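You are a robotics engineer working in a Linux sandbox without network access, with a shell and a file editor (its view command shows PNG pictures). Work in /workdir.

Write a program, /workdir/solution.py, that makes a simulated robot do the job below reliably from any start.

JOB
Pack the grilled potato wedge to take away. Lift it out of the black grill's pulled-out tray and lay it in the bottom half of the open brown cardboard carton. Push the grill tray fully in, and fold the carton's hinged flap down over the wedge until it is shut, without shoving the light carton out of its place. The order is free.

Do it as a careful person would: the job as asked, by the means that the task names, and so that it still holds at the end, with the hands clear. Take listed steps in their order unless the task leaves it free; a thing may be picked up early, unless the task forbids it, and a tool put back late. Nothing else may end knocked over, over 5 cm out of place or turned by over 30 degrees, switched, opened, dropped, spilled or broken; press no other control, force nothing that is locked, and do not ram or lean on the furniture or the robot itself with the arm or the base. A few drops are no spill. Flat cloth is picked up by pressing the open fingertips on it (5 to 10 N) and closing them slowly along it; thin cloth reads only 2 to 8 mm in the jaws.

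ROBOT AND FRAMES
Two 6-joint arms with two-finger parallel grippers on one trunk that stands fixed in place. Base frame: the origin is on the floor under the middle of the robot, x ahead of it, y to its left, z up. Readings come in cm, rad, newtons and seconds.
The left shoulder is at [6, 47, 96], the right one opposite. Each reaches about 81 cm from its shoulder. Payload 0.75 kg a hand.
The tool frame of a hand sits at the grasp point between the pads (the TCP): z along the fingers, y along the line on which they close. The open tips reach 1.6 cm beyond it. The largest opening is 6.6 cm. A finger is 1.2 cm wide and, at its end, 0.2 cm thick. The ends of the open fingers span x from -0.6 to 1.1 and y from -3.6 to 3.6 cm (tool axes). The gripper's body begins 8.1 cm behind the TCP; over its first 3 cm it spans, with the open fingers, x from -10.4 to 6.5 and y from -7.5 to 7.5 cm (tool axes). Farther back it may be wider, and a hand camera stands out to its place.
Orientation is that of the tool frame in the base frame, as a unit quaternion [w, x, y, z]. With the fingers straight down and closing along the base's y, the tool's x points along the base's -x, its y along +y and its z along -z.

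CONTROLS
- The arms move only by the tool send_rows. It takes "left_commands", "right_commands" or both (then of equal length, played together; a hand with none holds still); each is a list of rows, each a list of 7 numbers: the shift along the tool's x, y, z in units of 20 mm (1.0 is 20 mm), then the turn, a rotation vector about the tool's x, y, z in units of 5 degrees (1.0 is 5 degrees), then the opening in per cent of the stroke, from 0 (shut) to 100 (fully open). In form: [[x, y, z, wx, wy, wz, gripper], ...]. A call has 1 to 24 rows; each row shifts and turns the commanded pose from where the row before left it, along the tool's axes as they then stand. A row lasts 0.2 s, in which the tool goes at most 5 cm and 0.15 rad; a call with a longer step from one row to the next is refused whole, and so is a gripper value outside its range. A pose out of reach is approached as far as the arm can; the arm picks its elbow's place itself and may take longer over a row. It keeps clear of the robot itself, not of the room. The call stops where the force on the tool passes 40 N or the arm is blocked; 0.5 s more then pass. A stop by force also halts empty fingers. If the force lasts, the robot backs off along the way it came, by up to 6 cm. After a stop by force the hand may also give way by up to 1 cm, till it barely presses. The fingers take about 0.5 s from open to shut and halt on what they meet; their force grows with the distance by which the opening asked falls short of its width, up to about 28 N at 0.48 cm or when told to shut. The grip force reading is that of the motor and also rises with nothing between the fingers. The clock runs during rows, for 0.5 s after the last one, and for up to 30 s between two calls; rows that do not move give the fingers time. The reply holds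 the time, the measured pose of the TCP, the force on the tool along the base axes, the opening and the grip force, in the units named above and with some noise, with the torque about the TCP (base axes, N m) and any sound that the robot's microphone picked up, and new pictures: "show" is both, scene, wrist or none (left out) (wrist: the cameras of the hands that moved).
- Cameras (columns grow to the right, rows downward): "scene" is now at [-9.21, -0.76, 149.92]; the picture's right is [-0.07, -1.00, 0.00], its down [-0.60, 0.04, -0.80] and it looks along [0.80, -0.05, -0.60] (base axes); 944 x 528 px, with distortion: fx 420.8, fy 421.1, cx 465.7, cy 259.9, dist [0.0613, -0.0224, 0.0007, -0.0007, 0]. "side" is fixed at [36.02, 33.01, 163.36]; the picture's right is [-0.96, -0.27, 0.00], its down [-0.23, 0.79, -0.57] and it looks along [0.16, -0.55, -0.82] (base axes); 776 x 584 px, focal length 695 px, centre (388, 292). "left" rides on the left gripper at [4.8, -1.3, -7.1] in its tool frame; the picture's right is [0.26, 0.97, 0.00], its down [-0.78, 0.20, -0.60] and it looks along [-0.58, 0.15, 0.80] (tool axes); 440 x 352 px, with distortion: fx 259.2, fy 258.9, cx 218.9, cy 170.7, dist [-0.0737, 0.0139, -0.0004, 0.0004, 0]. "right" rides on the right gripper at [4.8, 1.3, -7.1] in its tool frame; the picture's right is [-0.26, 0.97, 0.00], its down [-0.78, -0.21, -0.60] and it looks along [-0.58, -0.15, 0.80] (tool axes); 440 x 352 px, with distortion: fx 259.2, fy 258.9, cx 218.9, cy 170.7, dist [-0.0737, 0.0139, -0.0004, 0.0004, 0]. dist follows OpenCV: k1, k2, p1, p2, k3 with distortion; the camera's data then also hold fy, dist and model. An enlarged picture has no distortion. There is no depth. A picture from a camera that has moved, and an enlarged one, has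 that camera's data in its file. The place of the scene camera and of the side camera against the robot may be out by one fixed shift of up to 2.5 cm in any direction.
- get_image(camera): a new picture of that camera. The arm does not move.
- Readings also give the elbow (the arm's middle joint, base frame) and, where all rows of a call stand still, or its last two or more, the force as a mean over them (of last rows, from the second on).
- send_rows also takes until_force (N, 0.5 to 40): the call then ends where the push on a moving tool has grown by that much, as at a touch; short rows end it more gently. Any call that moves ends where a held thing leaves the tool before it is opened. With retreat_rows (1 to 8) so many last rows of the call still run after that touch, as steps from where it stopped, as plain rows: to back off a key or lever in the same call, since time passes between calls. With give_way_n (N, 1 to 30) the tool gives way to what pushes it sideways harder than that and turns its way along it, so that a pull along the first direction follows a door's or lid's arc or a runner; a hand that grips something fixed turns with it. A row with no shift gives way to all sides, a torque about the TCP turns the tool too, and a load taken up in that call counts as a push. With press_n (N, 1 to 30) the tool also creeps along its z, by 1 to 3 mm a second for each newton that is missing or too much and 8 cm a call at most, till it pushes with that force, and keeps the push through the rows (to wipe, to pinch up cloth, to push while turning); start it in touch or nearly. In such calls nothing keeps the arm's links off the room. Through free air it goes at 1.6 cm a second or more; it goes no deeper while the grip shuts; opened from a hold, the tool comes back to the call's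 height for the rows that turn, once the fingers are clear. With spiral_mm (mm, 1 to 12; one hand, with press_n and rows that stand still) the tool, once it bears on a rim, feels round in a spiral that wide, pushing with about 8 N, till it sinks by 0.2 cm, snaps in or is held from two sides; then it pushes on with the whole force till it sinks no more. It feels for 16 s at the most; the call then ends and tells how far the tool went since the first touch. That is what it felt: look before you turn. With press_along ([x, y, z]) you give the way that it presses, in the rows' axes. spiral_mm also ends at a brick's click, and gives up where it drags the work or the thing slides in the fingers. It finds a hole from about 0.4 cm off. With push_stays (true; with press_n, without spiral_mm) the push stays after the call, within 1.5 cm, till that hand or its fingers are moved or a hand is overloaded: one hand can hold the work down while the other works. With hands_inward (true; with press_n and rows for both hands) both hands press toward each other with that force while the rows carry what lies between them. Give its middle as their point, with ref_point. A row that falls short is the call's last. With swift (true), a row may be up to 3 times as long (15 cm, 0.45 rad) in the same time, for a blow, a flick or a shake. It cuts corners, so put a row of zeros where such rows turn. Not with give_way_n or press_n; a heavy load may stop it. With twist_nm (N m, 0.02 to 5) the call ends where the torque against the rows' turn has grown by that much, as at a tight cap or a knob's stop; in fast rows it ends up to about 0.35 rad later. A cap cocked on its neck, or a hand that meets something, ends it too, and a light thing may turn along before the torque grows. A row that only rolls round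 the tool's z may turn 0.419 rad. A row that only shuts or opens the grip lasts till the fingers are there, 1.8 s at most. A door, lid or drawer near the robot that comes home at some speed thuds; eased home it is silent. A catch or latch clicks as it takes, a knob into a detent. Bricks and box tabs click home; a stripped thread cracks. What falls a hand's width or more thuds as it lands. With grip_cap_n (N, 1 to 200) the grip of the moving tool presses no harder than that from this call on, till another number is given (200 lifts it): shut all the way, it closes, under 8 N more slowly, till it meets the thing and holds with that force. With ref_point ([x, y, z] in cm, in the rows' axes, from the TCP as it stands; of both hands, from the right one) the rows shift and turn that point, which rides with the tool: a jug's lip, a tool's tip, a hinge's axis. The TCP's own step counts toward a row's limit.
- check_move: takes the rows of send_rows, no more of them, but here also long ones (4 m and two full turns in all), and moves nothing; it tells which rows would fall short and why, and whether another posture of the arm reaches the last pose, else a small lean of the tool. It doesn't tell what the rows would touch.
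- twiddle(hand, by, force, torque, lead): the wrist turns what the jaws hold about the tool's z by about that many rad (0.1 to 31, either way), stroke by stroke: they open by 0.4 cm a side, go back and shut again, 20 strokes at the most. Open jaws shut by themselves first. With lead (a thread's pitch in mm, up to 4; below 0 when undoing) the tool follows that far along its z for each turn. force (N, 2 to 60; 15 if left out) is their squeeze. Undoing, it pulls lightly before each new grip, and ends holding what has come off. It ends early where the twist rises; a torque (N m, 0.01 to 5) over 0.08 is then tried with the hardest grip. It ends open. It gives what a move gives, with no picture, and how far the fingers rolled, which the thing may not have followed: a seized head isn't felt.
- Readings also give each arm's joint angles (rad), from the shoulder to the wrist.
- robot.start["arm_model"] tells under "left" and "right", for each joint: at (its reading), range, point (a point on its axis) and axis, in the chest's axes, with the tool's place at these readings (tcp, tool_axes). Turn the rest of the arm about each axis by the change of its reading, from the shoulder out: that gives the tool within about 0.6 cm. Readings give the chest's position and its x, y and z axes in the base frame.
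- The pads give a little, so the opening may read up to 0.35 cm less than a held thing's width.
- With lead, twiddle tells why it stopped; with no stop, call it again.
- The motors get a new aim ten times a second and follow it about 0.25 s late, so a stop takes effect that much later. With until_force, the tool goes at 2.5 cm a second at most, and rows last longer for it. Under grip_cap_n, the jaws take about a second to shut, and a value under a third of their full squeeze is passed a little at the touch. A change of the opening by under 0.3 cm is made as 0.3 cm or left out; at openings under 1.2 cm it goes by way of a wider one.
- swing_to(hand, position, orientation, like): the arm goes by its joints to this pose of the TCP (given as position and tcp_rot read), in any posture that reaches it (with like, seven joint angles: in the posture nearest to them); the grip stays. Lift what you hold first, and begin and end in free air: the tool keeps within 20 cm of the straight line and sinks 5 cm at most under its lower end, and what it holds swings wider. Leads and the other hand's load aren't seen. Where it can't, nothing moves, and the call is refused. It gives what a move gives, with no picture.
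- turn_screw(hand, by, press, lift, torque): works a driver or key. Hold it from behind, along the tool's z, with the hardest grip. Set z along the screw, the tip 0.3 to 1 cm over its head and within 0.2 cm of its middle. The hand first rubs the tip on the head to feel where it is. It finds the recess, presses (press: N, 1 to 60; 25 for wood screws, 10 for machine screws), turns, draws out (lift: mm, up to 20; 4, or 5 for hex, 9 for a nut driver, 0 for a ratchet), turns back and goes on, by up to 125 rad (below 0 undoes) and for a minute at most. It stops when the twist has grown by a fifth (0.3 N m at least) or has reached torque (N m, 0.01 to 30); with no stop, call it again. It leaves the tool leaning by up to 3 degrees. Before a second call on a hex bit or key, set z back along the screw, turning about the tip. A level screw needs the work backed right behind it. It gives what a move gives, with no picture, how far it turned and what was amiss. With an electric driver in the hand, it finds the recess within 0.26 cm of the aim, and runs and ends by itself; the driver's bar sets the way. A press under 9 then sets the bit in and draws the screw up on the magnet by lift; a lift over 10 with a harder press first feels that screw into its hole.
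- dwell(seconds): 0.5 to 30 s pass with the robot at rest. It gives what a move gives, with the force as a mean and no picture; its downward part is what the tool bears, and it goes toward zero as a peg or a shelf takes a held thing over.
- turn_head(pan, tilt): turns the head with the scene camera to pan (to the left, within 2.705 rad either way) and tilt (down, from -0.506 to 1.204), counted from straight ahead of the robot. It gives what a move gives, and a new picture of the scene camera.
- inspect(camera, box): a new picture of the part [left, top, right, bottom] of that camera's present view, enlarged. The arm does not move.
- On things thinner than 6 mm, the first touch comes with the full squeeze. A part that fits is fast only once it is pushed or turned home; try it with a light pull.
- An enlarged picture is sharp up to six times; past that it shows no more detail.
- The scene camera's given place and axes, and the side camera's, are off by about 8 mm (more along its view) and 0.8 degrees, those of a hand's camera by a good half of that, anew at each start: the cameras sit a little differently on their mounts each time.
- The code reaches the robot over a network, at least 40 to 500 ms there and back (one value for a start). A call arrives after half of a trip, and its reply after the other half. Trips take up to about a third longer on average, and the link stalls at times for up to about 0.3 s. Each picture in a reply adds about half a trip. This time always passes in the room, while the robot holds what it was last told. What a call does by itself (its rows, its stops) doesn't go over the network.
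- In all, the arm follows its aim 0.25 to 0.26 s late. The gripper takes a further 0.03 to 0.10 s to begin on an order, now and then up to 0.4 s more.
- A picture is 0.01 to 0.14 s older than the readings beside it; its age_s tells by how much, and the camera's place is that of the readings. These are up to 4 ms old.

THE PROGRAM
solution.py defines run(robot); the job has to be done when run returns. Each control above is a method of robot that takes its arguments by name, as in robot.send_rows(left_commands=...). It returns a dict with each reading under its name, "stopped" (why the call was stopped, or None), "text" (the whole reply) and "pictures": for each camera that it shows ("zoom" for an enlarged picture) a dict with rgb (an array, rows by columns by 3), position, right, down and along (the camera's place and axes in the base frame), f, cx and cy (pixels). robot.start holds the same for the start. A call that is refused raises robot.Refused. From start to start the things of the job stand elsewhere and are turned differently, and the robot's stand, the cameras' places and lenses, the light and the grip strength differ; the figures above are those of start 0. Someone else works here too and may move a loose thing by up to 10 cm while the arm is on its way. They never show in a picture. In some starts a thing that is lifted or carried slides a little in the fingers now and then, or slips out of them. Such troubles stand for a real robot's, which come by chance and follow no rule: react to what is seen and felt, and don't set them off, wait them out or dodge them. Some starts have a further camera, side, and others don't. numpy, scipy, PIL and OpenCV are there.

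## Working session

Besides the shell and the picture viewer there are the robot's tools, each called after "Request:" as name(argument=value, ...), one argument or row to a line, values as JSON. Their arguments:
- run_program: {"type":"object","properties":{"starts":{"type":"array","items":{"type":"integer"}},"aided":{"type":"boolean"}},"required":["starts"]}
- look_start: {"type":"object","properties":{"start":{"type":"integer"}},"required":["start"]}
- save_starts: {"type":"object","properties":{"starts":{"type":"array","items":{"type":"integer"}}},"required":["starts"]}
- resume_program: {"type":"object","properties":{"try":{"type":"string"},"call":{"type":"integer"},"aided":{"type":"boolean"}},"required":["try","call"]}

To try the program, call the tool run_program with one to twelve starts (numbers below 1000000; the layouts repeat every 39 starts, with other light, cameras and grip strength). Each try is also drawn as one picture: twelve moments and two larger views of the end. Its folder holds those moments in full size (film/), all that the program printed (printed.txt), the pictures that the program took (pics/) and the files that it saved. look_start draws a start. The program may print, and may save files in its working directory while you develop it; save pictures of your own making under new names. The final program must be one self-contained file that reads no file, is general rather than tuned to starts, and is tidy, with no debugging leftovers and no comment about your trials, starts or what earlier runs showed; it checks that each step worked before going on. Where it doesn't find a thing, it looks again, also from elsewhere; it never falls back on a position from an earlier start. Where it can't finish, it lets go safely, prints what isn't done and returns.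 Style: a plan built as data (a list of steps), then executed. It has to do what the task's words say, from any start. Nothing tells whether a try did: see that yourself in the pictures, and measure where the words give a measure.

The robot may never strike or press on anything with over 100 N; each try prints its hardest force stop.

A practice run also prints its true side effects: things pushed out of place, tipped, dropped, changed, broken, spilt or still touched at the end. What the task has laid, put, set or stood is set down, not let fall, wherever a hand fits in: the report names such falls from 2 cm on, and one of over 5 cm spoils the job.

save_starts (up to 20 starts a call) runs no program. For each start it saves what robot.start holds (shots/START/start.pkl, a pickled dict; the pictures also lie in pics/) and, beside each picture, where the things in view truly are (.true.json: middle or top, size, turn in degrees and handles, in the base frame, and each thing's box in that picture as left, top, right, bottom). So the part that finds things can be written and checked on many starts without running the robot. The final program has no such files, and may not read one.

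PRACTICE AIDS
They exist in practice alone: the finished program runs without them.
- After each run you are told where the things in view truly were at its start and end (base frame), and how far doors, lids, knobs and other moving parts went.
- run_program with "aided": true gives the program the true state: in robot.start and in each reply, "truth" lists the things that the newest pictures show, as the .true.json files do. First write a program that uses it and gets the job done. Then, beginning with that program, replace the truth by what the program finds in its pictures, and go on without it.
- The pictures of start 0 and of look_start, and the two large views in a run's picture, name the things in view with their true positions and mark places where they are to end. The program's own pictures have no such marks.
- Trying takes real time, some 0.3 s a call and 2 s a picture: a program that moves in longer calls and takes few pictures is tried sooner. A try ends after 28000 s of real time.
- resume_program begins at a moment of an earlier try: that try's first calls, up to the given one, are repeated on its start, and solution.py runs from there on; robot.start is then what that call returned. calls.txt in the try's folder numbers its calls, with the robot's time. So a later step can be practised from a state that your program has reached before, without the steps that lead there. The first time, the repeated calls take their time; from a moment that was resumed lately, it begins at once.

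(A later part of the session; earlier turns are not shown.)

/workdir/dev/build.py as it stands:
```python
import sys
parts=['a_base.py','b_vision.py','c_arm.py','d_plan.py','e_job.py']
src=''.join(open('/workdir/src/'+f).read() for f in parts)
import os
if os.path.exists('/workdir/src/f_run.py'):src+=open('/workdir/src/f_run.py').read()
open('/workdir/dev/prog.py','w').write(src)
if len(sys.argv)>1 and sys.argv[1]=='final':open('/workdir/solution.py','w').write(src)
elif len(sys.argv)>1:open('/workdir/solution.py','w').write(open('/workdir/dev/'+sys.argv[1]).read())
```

Request:
run_program(
  starts=[0,15,9,12,1,2,5,8,17,18],
  aided=true,
)

```text
start 0: the program ran to its end; ended at 442 s after 277 calls; force stops 0; side effects: none; picture: runs/052_start0/film.png
truly, at the start (base frame, cm): potato wedge middle [56.2, -23.2, 82.7], turned 135.0 degrees; burger box top [49.1, 3.9, 80.2], turned -72.0 degrees; grill tray middle [50.2, -35.2, 82.2], slid to 17.0 (shut 0.0, open 19.0); burger box lid middle [59.8, 7.5, 89.0], turned to 110.2 degrees (shut 0.0, open 165.0); burger box middle [49.1, 3.9, 81.8], turned -72.0 degrees; white cheese piece middle [48.0, 20.0, 81.5], turned -90.0 degrees
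truly, at the end (base frame, cm): potato wedge middle [47.2, 3.7, 81.0], turned -170.0 degrees; burger box top [49.0, 3.2, 80.2], turned -72.0 degrees; grill tray middle [67.2, -34.0, 82.2], slid to 0.0 (shut 0.0, open 19.0); burger box lid middle [49.0, 3.1, 86.2], turned to -0.0 degrees (shut 0.0, open 165.0); glass plate middle [53.0, 77.0, 96.7], turned -90.0 degrees; white cheese piece middle [48.0, 20.0, 81.5], turned -90.0 degrees
truly, parts that move: grill tray slides from 0 (shut) to 190 (open) mm: 170 at the start, -0 to 170 on the way, 0 at the end; burger box lid turns from 0 (shut) to 165 (open) degrees: 110.2 at the start, -0 to 112.5 on the way, -0 at the end; waffle iron lid turns from 0 (shut) to 84 (open) degrees: -0 at the start, -0 to -0 on the way, -0 at the end; olive tongs arm turns from 0 (shut) to 7 (open) degrees: -0 at the start, -0 to -0 on the way, -0 at the end
0 {'rim1.0'}
landed [4.8 8.9 0.4] yaw -21
lay wedge in carton: injected drop
find wedge and make room round it: wedge lies otherwise than it first seemed
Done: wedge is in carton, tray is in and flap is shut.

start 15: the program ran to its end; ended at 394 s after 293 calls; force stops 0; side effects: none; picture: runs/052_start15/film.png
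truly, at the start (base frame, cm): potato wedge middle [54.8, -31.2, 82.7], turned -165.0 degrees; burger box top [43.5, 4.6, 80.2], turned -81.0 degrees; grill tray middle [50.2, -35.2, 82.2], slid to 17.0 (shut 0.0, open 19.0); burger box lid middle [54.6, 6.4, 89.0], turned to 110.2 degrees (shut 0.0, open 165.0); burger box middle [43.5, 4.6, 81.8], turned -81.0 degrees; white cheese piece middle [48.0, 20.0, 81.5], turned -90.0 degrees; party grill middle [71.5, -34.0, 84.6], turned -86.0 degrees
truly, at the end (base frame, cm): potato wedge middle [44.1, 5.7, 80.8], turned -31.0 degrees; burger box top [43.5, 4.4, 80.2], turned -82.0 degrees; grill tray middle [67.2, -34.1, 82.2], slid to 0.0 (shut 0.0, open 19.0); burger box lid middle [43.4, 4.4, 86.2], turned to -0.0 degrees (shut 0.0, open 165.0); mince toast middle [53.0, 77.0, 97.8], turned -20.0 degrees; glass plate middle [53.0, 77.0, 96.7], turned -90.0 degrees; white cheese piece middle [48.0, 20.0, 81.5], turned -90.0 degrees
truly, parts that move: grill tray slides from 0 (shut) to 190 (open) mm: 170 at the start, -0 to 170 on the way, 0 at the end; burger box lid turns from 0 (shut) to 165 (open) degrees: 110.2 at the start, -0 to 110.5 on the way, -0 at the end; waffle iron lid turns from 0 (shut) to 84 (open) degrees: -0 at the start, -0 to -0 on the way, -0 at the end; olive tongs arm turns from 0 (shut) to 7 (open) degrees: -0 at the start, -0 to -0 on the way, -0 at the end
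15 {'rim0.7'}
landed [-0.8  9.1  0.2] yaw -6
lay wedge in carton: injected drop
lift wedge out: right arm was stopped: stopped in row 7 (right hand): held thi
lay wedge in carton: right arm was stopped: stopped in row 24 (right hand): th
Done: wedge is in carton, tray is in and flap is shut.

start 9: the program ran to its end; ended at 689 s after 406 calls; force stops 0; side effects: potato wedge was dropped, not set down; potato wedge was let fall 12 cm into its place; picture: runs/052_start9/film.png
truly, at the start (base frame, cm): potato wedge middle [43.3, -26.5, 82.7], turned 167.0 degrees; burger box top [35.4, 6.9, 80.2], turned 145.0 degrees; grill tray middle [35.2, -35.2, 82.2], slid to 17.0 (shut 0.0, open 19.0); burger box lid middle [29.0, -2.4, 89.0], turned to 110.2 degrees (shut 0.0, open 165.0); burger box middle [35.4, 6.9, 81.8], turned 145.0 degrees; party grill middle [56.5, -34.0, 84.6], turned -86.0 degrees; white cheese piece middle [33.0, 20.0, 81.5], turned -90.0 degrees; pail lid middle [60.8, 13.4, 95.9], turned -90.0 degrees; waffle iron lid middle [58.2, -3.5, 86.5], turned to -0.0 degrees (shut 0.0, open 84.0); olive tongs arm middle [59.7, 18.5, 88.8], turned to -0.0 degrees (shut 0.0, open 7.0); olive tongs middle [61.6, 20.4, 90.7], turned -85.0 degrees; waffle iron middle [57.8, -3.5, 83.0], turned -90.0 degrees; olives pail middle [61.0, 16.8, 87.5], turned -28.0 degrees
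truly, at the end (base frame, cm): potato wedge middle [41.0, -1.7, 80.7], turned -133.0 degrees; burger box top [35.3, 6.9, 80.2], turned 146.0 degrees; grill tray middle [52.2, -34.1, 82.2], slid to 0.0 (shut 0.0, open 19.0); burger box lid middle [28.9, -2.4, 89.0], turned to 110.5 degrees (shut 0.0, open 165.0); baking tray middle [48.5, 77.5, 96.2], turned 0.0 degrees; party grill middle [56.5, -34.0, 84.6], turned -86.0 degrees; white cheese piece middle [33.0, 20.0, 81.5], turned -90.0 degrees; olive tongs middle [61.6, 20.4, 90.7], turned -85.0 degrees; tongs middle [57.2, 77.9, 97.5], turned -20.0 degrees
truly, parts that move: grill tray slides from 0 (shut) to 190 (open) mm: 170 at the start, -0 to 170.1 on the way, 0 at the end; burger box lid turns from 0 (shut) to 165 (open) degrees: 110.2 at the start, 110.2 to 110.5 on the way, 110.5 at the end; waffle iron lid turns from 0 (shut) to 84 (open) degrees: -0 at the start, -0 to -0 on the way, -0 at the end; olive tongs arm turns from 0 (shut) to 7 (open) degrees: -0 at the start, -0 to -0 on the way, -0 at the end
9 {'rim1.4'}
landed [-3.9 -9.5  0.5] yaw 171
lay wedge in carton: injected drop
find wedge and make room round it: there is no room for fingers round wedge
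find wedge and make room round it: there is no room for fingers between wedge 
find wedge and make room round it: there is no room for fingers round wedge
find wedge and make room round it: there is no room for fingers between wedge 
find wedge and make room round it: there is no room for fingers round wedge
find wedge and make room round it: there is no room for fingers between wedge 
find wedge and make room round it: there is no room for fingers round wedge
find wedge and make room round it: there is no room for fingers between wedge 
find wedge and make room round it: there is no room for fingers round wedge
find wedge and make room round it: there is no room for fingers between wedge 
find wedge and make room round it: there is no room for fingers round wedge
find wedge and make room round it: there is no room for fingers between wedge 
find wedge and make room round it: there is no room for fingers round wedge
find wedge and make room round it: there is no room for fingers between wedge 
Not done: find wedge and make room round it; fold flap shut; lay wedge in

start 12: the program ran to its end; ended at 506 s after 345 calls; force stops 0; side effects: none; picture: runs/052_start12/film.png
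truly, at the start (base frame, cm): potato wedge middle [40.0, -30.5, 82.7], turned 57.0 degrees; burger box top [30.4, 3.8, 80.2], turned -97.0 degrees; grill tray middle [35.2, -35.2, 82.2], slid to 17.0 (shut 0.0, open 19.0); burger box lid middle [41.6, 2.4, 89.0], turned to 110.2 degrees (shut 0.0, open 165.0); burger box middle [30.4, 3.8, 81.8], turned -97.0 degrees; white cheese piece middle [33.0, 20.0, 81.5], turned -90.0 degrees; party grill middle [56.5, -34.0, 84.6], turned -86.0 degrees; pail lid middle [60.8, 13.4, 95.9], turned -90.0 degrees; waffle iron lid middle [58.2, -3.5, 86.5], turned to -0.0 degrees (shut 0.0, open 84.0); olive tongs arm middle [59.7, 18.5, 88.8], turned to -0.0 degrees (shut 0.0, open 7.0); waffle iron middle [57.8, -3.5, 83.0], turned -90.0 degrees; olive tongs middle [61.6, 20.4, 90.7], turned -85.0 degrees; olives pail middle [61.0, 16.8, 87.5], turned -28.0 degrees
truly, at the end (base frame, cm): potato wedge middle [32.3, 2.7, 81.0], turned 140.0 degrees; grill tray middle [52.2, -34.0, 82.2], slid to 0.0 (shut 0.0, open 19.0); burger box lid middle [30.8, 4.1, 86.2], turned to -0.0 degrees (shut 0.0, open 165.0); mince toast middle [38.0, 77.0, 97.8], turned -20.0 degrees; glass plate middle [38.0, 77.0, 96.7], turned -90.0 degrees; baking tray middle [48.5, 77.5, 96.2], turned 0.0 degrees; white cheese piece middle [33.0, 20.0, 81.5], turned -90.0 degrees; party grill middle [56.5, -34.0, 84.6], turned -86.0 degrees; olive tongs middle [61.6, 20.4, 90.7], turned -85.0 degrees; tongs middle [57.1, 77.9, 97.5], turned -20.0 degrees; olive tongs arm middle [59.7, 18.5, 88.8], turned to -0.0 degrees (shut 0.0, open 7.0); food box middle [57.8, 78.5, 98.9], turned 0.0 degrees; pail lid middle [60.8, 13.4, 95.9], turned -90.0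 degrees
truly, parts that move: grill tray slides from 0 (shut) to 190 (open) mm: 170 at the start, -0 to 170 on the way, 0 at the end; burger box lid turns from 0 (shut) to 165 (open) degrees: 110.2 at the start, -0 to 114.1 on the way, -0 at the end; waffle iron lid turns from 0 (shut) to 84 (open) degrees: -0 at the start, -0 to -0 on the way, -0 at the end; olive tongs arm turns from 0 (shut) to 7 (open) degrees: -0 at the start, -0 to -0 on the way, -0 at the end
12 {'rim0.9'}
lift wedge out: right arm was stopped: stopped in row 10 (right hand): held th
landed [-2.7  8.   2.9] yaw -85
lay wedge in carton: injected drop
find wedge and make room round it: fingers closed without wedge
find wedge and make room round it: its check failed
Done: wedge is in carton, tray is in and flap is shut.

start 1: the program ran to its end; ended at 385 s after 261 calls; force stops 0; side effects: none; picture: runs/052_start1/film.png
truly, at the start (base frame, cm): potato wedge middle [48.8, -32.1, 82.7], turned 112.0 degrees; burger box top [44.3, -1.5, 80.2], turned 87.0 degrees; grill tray middle [45.2, -35.2, 82.2], slid to 17.0 (shut 0.0, open 19.0); burger box lid middle [33.0, -0.9, 89.0], turned to 110.2 degrees (shut 0.0, open 165.0); mince toast middle [48.0, 77.0, 97.8], turned -20.0 degrees; glass plate middle [48.0, 77.0, 96.7], turned -90.0 degrees; baking tray middle [58.5, 77.5, 96.2], turned 0.0 degrees; party grill middle [66.5, -34.0, 84.6], turned -86.0 degrees; white cheese piece middle [43.0, 20.0, 81.5], turned -90.0 degrees; tongs middle [67.2, 77.9, 97.5], turned -20.0 degrees; food box middle [67.8, 78.5, 98.9], turned 0.0 degrees; burger box middle [44.3, -1.5, 81.8], turned 87.0 degrees
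truly, at the end (base frame, cm): potato wedge middle [44.2, -0.5, 81.0], turned 164.0 degrees; burger box top [44.6, -0.6, 80.2], turned 90.0 degrees; grill tray middle [62.2, -34.1, 82.2], slid to 0.0 (shut 0.0, open 19.0); burger box lid middle [44.7, -0.6, 86.2], turned to -0.0 degrees (shut 0.0, open 165.0); mince toast middle [48.0, 77.0, 97.8], turned -20.0 degrees; glass plate middle [48.0, 77.0, 96.7], turned -90.0 degrees; white cheese piece middle [43.0, 20.0, 81.5], turned -90.0 degrees
truly, parts that move: grill tray slides from 0 (shut) to 190 (open) mm: 170 at the start, -0 to 170 on the way, 0 at the end; burger box lid turns from 0 (shut) to 165 (open) degrees: 110.2 at the start, -0 to 111.3 on the way, -0 at the end; waffle iron lid turns from 0 (shut) to 84 (open) degrees: -0 at the start, -0 to -0 on the way, -0 at the end; olive tongs arm turns from 0 (shut) to 7 (open) degrees: -0 at the start, -0 to -0 on the way, -0 at the end; grill switch turns from -26 (shut) to 26 (open) degrees: -26 at the start, -26 to -26 on the way, -26 at the end
1 {'rim1.2'}
landed [ 0.7 -8.   0.4] yaw 151
lay wedge in carton: injected drop
Done: wedge is in carton, tray is in and flap is shut.

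start 2: the program ran to its end; ended at 415 s after 302 calls; force stops 0; side effects: none; picture: runs/052_start2/film.png
truly, at the start (base frame, cm): potato wedge middle [41.9, -36.8, 82.7], turned -65.0 degrees; burger box top [41.5, 3.3, 80.2], turned 89.0 degrees; grill tray middle [40.2, -35.2, 82.2], slid to 17.0 (shut 0.0, open 19.0); burger box lid middle [30.2, 3.6, 89.0], turned to 110.2 degrees (shut 0.0, open 165.0); burger box middle [41.5, 3.3, 81.8], turned 89.0 degrees; party grill middle [61.5, -34.0, 84.6], turned -86.0 degrees; white cheese piece middle [38.0, 20.0, 81.5], turned -90.0 degrees; waffle iron lid middle [63.2, -3.5, 86.5], turned to -0.0 degrees (shut 0.0, open 84.0); pail lid middle [65.8, 13.4, 95.9], turned -90.0 degrees; waffle iron middle [62.8, -3.5, 83.0], turned -90.0 degrees; olive tongs arm middle [64.7, 18.5, 88.8], turned to -0.0 degrees (shut 0.0, open 7.0)
truly, at the end (base frame, cm): potato wedge middle [41.5, 3.2, 81.0], turned 167.0 degrees; burger box top [41.7, 2.7, 80.2], turned 89.0 degrees; grill tray middle [57.2, -34.1, 82.2], slid to 0.0 (shut 0.0, open 19.0); burger box lid middle [41.8, 2.7, 86.2], turned to -0.0 degrees (shut 0.0, open 165.0); glass plate middle [43.0, 77.0, 96.7], turned -90.0 degrees; white cheese piece middle [38.0, 20.0, 81.5], turned -90.0 degrees; party grill middle [61.5, -34.0, 84.6], turned -86.0 degrees; baking tray middle [53.5, 77.5, 96.2], turned 0.0 degrees; grill switch middle [66.9, -54.7, 84.5], turned to -26.0 degrees (shut -26.0, open 26.0); roast peppers jar middle [62.2, 74.0, 136.6], turned -20.0 degrees
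truly, parts that move: grill tray slides from 0 (shut) to 190 (open) mm: 170 at the start, -0 to 170 on the way, 0 at the end; burger box lid turns from 0 (shut) to 165 (open) degrees: 110.2 at the start, 0 to 112.9 on the way, -0 at the end; waffle iron lid turns from 0 (shut) to 84 (open) degrees: -0 at the start, -0 to -0 on the way, -0 at the end; olive tongs arm turns from 0 (shut) to 7 (open) degrees: -0 at the start, -0 to -0 on the way, -0 at the end; grill switch turns from -26 (shut) to 26 (open) degrees: -26 at the start, -26 to -26 on the way, -26 at the end
2 {'rim0.8'}
landed [ 0.8 -8.2  0.4] yaw 169
lay wedge in carton: injected drop
find wedge and make room round it: wedge lies otherwise than it first seemed
Done: wedge is in carton, tray is in and flap is shut.

start 5: the program ran to its end; ended at 347 s after 253 calls; force stops 0; side effects: none; picture: runs/052_start5/film.png
truly, at the start (base frame, cm): potato wedge middle [43.3, -39.1, 82.7], turned 0.0 degrees; burger box top [33.9, -6.5, 80.2], turned 24.0 degrees; grill tray middle [40.2, -35.2, 82.2], slid to 17.0 (shut 0.0, open 19.0); burger box lid middle [29.3, 3.8, 89.0], turned to 110.2 degrees (shut 0.0, open 165.0); mince toast middle [43.0, 77.0, 97.8], turned -20.0 degrees; glass plate middle [43.0, 77.0, 96.7], turned -90.0 degrees; baking tray middle [53.5, 77.5, 96.2], turned 0.0 degrees; party grill middle [61.5, -34.0, 84.6], turned -86.0 degrees; tongs middle [62.1, 77.9, 97.5], turned -20.0 degrees; white cheese piece middle [38.0, 20.0, 81.5], turned -90.0 degrees; food box middle [62.8, 78.5, 98.9], turned 0.0 degrees; burger box middle [33.9, -6.5, 81.8], turned 24.0 degrees; olive tongs middle [66.6, 20.4, 90.7], turned -85.0 degrees; tongs arm middle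 [64.1, 79.6, 97.4], turned to -0.0 degrees (shut 0.0, open 15.0)
truly, at the end (base frame, cm): potato wedge middle [34.2, -7.1, 81.0], turned -29.0 degrees; burger box top [34.0, -6.8, 80.2], turned 24.0 degrees; grill tray middle [57.2, -34.0, 82.2], slid to 0.0 (shut 0.0, open 19.0); burger box lid middle [34.0, -6.8, 86.2], turned to -0.0 degrees (shut 0.0, open 165.0); white cheese piece middle [38.0, 20.0, 81.5], turned -90.0 degrees; baking tray middle [53.5, 77.5, 96.2], turned 0.0 degrees
truly, parts that move: grill tray slides from 0 (shut) to 190 (open) mm: 170 at the start, -0 to 170 on the way, 0 at the end; burger box lid turns from 0 (shut) to 165 (open) degrees: 110.2 at the start, -0 to 111.6 on the way, -0 at the end; tongs arm turns from 0 (shut) to 15 (open) degrees: -0 at the start, -0 to -0 on the way, -0 at the end; waffle iron lid turns from 0 (shut) to 84 (open) degrees: -0 at the start, -0 to -0 on the way, -0 at the end; olive tongs arm turns from 0 (shut) to 7 (open) degrees: -0 at the start, -0 to -0 on the way, -0 at the end
5 {'rim1.5'}
landed [ 9.1 -1.6  4. ] yaw 21
lay wedge in carton: injected drop
lift wedge out: wedge lies otherwise than it first seemed
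Done: wedge is in carton, tray is in and flap is shut.

start 8: the program ran to its end; ended at 392 s after 282 calls; force stops 0; side effects: none; picture: runs/052_start8/film.png
truly, at the start (base frame, cm): potato wedge middle [44.5, -28.0, 82.7], turned -23.0 degrees; burger box top [36.1, -2.8, 80.2], turned -6.0 degrees; grill tray middle [40.2, -35.2, 82.2], slid to 17.0 (shut 0.0, open 19.0); burger box lid middle [37.3, 8.4, 89.0], turned to 110.2 degrees (shut 0.0, open 165.0); mince toast middle [43.0, 77.0, 97.8], turned -20.0 degrees; glass plate middle [43.0, 77.0, 96.7], turned -90.0 degrees; baking tray middle [53.5, 77.5, 96.2], turned 0.0 degrees; white cheese piece middle [38.0, 20.0, 81.5], turned -90.0 degrees; tongs middle [62.1, 77.9, 97.5], turned -20.0 degrees; olive tongs middle [66.6, 20.4, 90.7], turned -85.0 degrees; food box middle [62.8, 78.5, 98.9], turned 0.0 degrees; olive tongs arm middle [64.7, 18.5, 88.8], turned to -0.0 degrees (shut 0.0, open 7.0); tongs arm middle [64.1, 79.6, 97.4], turned to -0.0 degrees (shut 0.0, open 15.0); pail handle middle [32.4, 76.5, 75.2], turned to -0.0 degrees (shut 0.0, open 234.0); pail lid middle [30.0, 83.0, 81.7], turned 80.0 degrees; pail lid middle [65.8, 13.4, 95.9], turned -90.0 degrees
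truly, at the end (base frame, cm): potato wedge middle [35.2, -4.6, 81.1], turned -59.0 degrees; burger box top [36.5, -2.9, 80.2], turned -6.0 degrees; grill tray middle [57.2, -34.0, 82.2], slid to 0.0 (shut 0.0, open 19.0); burger box lid middle [36.5, -2.9, 86.2], turned to -0.0 degrees (shut 0.0, open 165.0); mince toast middle [43.0, 77.0, 97.8], turned -20.0 degrees; glass plate middle [43.0, 77.0, 96.7], turned -90.0 degrees; white cheese piece middle [38.0, 20.0, 81.5], turned -90.0 degrees; baking tray middle [53.5, 77.5, 96.2], turned 0.0 degrees
truly, parts that move: grill tray slides from 0 (shut) to 190 (open) mm: 170 at the start, -0 to 170 on the way, 0 at the end; burger box lid turns from 0 (shut) to 165 (open) degrees: 110.2 at the start, -0 to 111 on the way, -0 at the end; olive tongs arm turns from 0 (shut) to 7 (open) degrees: -0 at the start, -0 to -0 on the way, -0 at the end; tongs arm turns from 0 (shut) to 15 (open) degrees: -0 at the start, -0 to -0 on the way, -0 at the end; pail handle turns from 0 (shut) to 234 (open) degrees: -0 at the start, -0 to -0 on the way, -0 at the end; grill switch turns from -26 (shut) to 26 (open) degrees: -26 at the start, -26 to -26 on the way, -26 at the end; waffle iron lid turns from 0 (shut) to 84 (open) degrees: -0 at the start, -0 to -0 on the way, -0 at the end
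8 {'rim1.0'}
landed [8.  3.9 0.5] yaw 80
lay wedge in carton: injected drop
find wedge and make room round it: wedge is no longer where it was seen
lift wedge out: right arm was stopped: stopped in row 1 (right hand): held thi
Done: wedge is in carton, tray is in and flap is shut.

start 17: the program ran to its end; ended at 403 s after 301 calls; force stops 0; side effects: none; picture: runs/052_start17/film.png
truly, at the start (base frame, cm): potato wedge middle [41.6, -29.8, 82.7], turned 82.0 degrees; burger box top [47.9, -3.9, 80.2], turned -4.0 degrees; grill tray middle [45.2, -35.2, 82.2], slid to 17.0 (shut 0.0, open 19.0); burger box lid middle [48.7, 7.3, 89.0], turned to 110.2 degrees (shut 0.0, open 165.0); burger box middle [47.9, -3.9, 81.8], turned -4.0 degrees; white cheese piece middle [43.0, 20.0, 81.5], turned -90.0 degrees; waffle iron lid middle [68.2, -3.5, 86.5], turned to -0.0 degrees (shut 0.0, open 84.0); pail lid middle [70.8, 13.4, 95.9], turned -90.0 degrees
truly, at the end (base frame, cm): potato wedge middle [48.3, -3.1, 81.0], turned -16.0 degrees; burger box top [48.0, -3.6, 80.2], turned -5.0 degrees; grill tray middle [62.2, -34.0, 82.2], slid to 0.0 (shut 0.0, open 19.0); burger box lid middle [48.0, -3.7, 86.2], turned to -0.0 degrees (shut 0.0, open 165.0); mince toast middle [48.0, 77.0, 97.8], turned -20.0 degrees; glass plate middle [48.0, 77.0, 96.7], turned -90.0 degrees; white cheese piece middle [43.0, 20.0, 81.5], turned -90.0 degrees
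truly, parts that move: grill tray slides from 0 (shut) to 190 (open) mm: 170 at the start, -0 to 170 on the way, 0 at the end; burger box lid turns from 0 (shut) to 165 (open) degrees: 110.2 at the start, -0 to 112.8 on the way, -0 at the end; waffle iron lid turns from 0 (shut) to 84 (open) degrees: -0 at the start, -0 to -0 on the way, -0 at the end; olive tongs arm turns from 0 (shut) to 7 (open) degrees: -0 at the start, -0 to -0 on the way, -0 at the end
17 {'rim1.2'}
landed [ 7.2 -3.4  0.4] yaw -80
lay wedge in carton: injected drop
find wedge and make room round it: wedge lies otherwise than it first seemed
lift wedge out: right arm was stopped: stopped in row 8 (right hand): held thi
Done: wedge is in carton, tray is in and flap is shut.

start 18: the program ran to its end; ended at 437 s after 292 calls; force stops 0; side effects: none; picture: runs/052_start18/film.png
truly, at the start (base frame, cm): potato wedge middle [43.0, -30.3, 82.7], turned -81.0 degrees; burger box top [43.1, -4.2, 80.2], turned 75.0 degrees; grill tray middle [50.2, -35.2, 82.2], slid to 17.0 (shut 0.0, open 19.0); burger box lid middle [32.2, -1.4, 89.0], turned to 110.2 degrees (shut 0.0, open 165.0); burger box middle [43.1, -4.2, 81.8], turned 75.0 degrees; white cheese piece middle [48.0, 20.0, 81.5], turned -90.0 degrees; party grill middle [71.5, -34.0, 84.6], turned -86.0 degrees
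truly, at the end (base frame, cm): potato wedge middle [44.7, -4.4, 81.0], turned -103.0 degrees; burger box top [43.2, -4.1, 80.2], turned 76.0 degrees; grill tray middle [67.2, -34.0, 82.2], slid to 0.0 (shut 0.0, open 19.0); burger box lid middle [43.3, -4.1, 86.2], turned to -0.0 degrees (shut 0.0, open 165.0); mince toast middle [53.0, 77.0, 97.8], turned -20.0 degrees; glass plate middle [53.0, 77.0, 96.7], turned -90.0 degrees; white cheese piece middle [48.0, 20.0, 81.5], turned -90.0 degrees
truly, parts that move: grill tray slides from 0 (shut) to 190 (open) mm: 170 at the start, -0 to 170 on the way, 0 at the end; burger box lid turns from 0 (shut) to 165 (open) degrees: 110.2 at the start, -0 to 111.1 on the way, -0 at the end; waffle iron lid turns from 0 (shut) to 84 (open) degrees: -0 at the start, -0 to -0 on the way, -0 at the end; olive tongs arm turns from 0 (shut) to 7 (open) degrees: -0 at the start, -0 to -0 on the way, -0 at the end
18 {'rim0.9'}
landed [  5.  -10.    0.4] yaw -129
lay wedge in carton: injected drop
lift wedge out: right arm was stopped: stopped in row 4 (right hand): held thi
free hands: right arm was stopped: stopped in row 3 (right hand): held thing l
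Done: wedge is in carton, tray is in and flap is shut.
```

```bash
cd /workdir; python3 dev/build.py final; awk 'length>120' solution.py; python3 -m pyflakes solution.py 2>&1 | head; rm -rf src_v36; cp -r src src_v36; cp solution.py dev/final_v36.py; wc -l solution.py; grep -n -E "open\(|pickle|truth|import " solution.py
```

```text
python3.13: No module named pyflakes
1801 solution.py
7:import itertools
8:from dataclasses import dataclass, replace
9:from typing import Callable
11:import cv2
12:import numpy as np
13:from scipy.interpolate import BSpline
14:from scipy.ndimage import map_coordinates
15:from scipy.optimize import least_squares
16:from scipy.spatial.transform import Rotation
```

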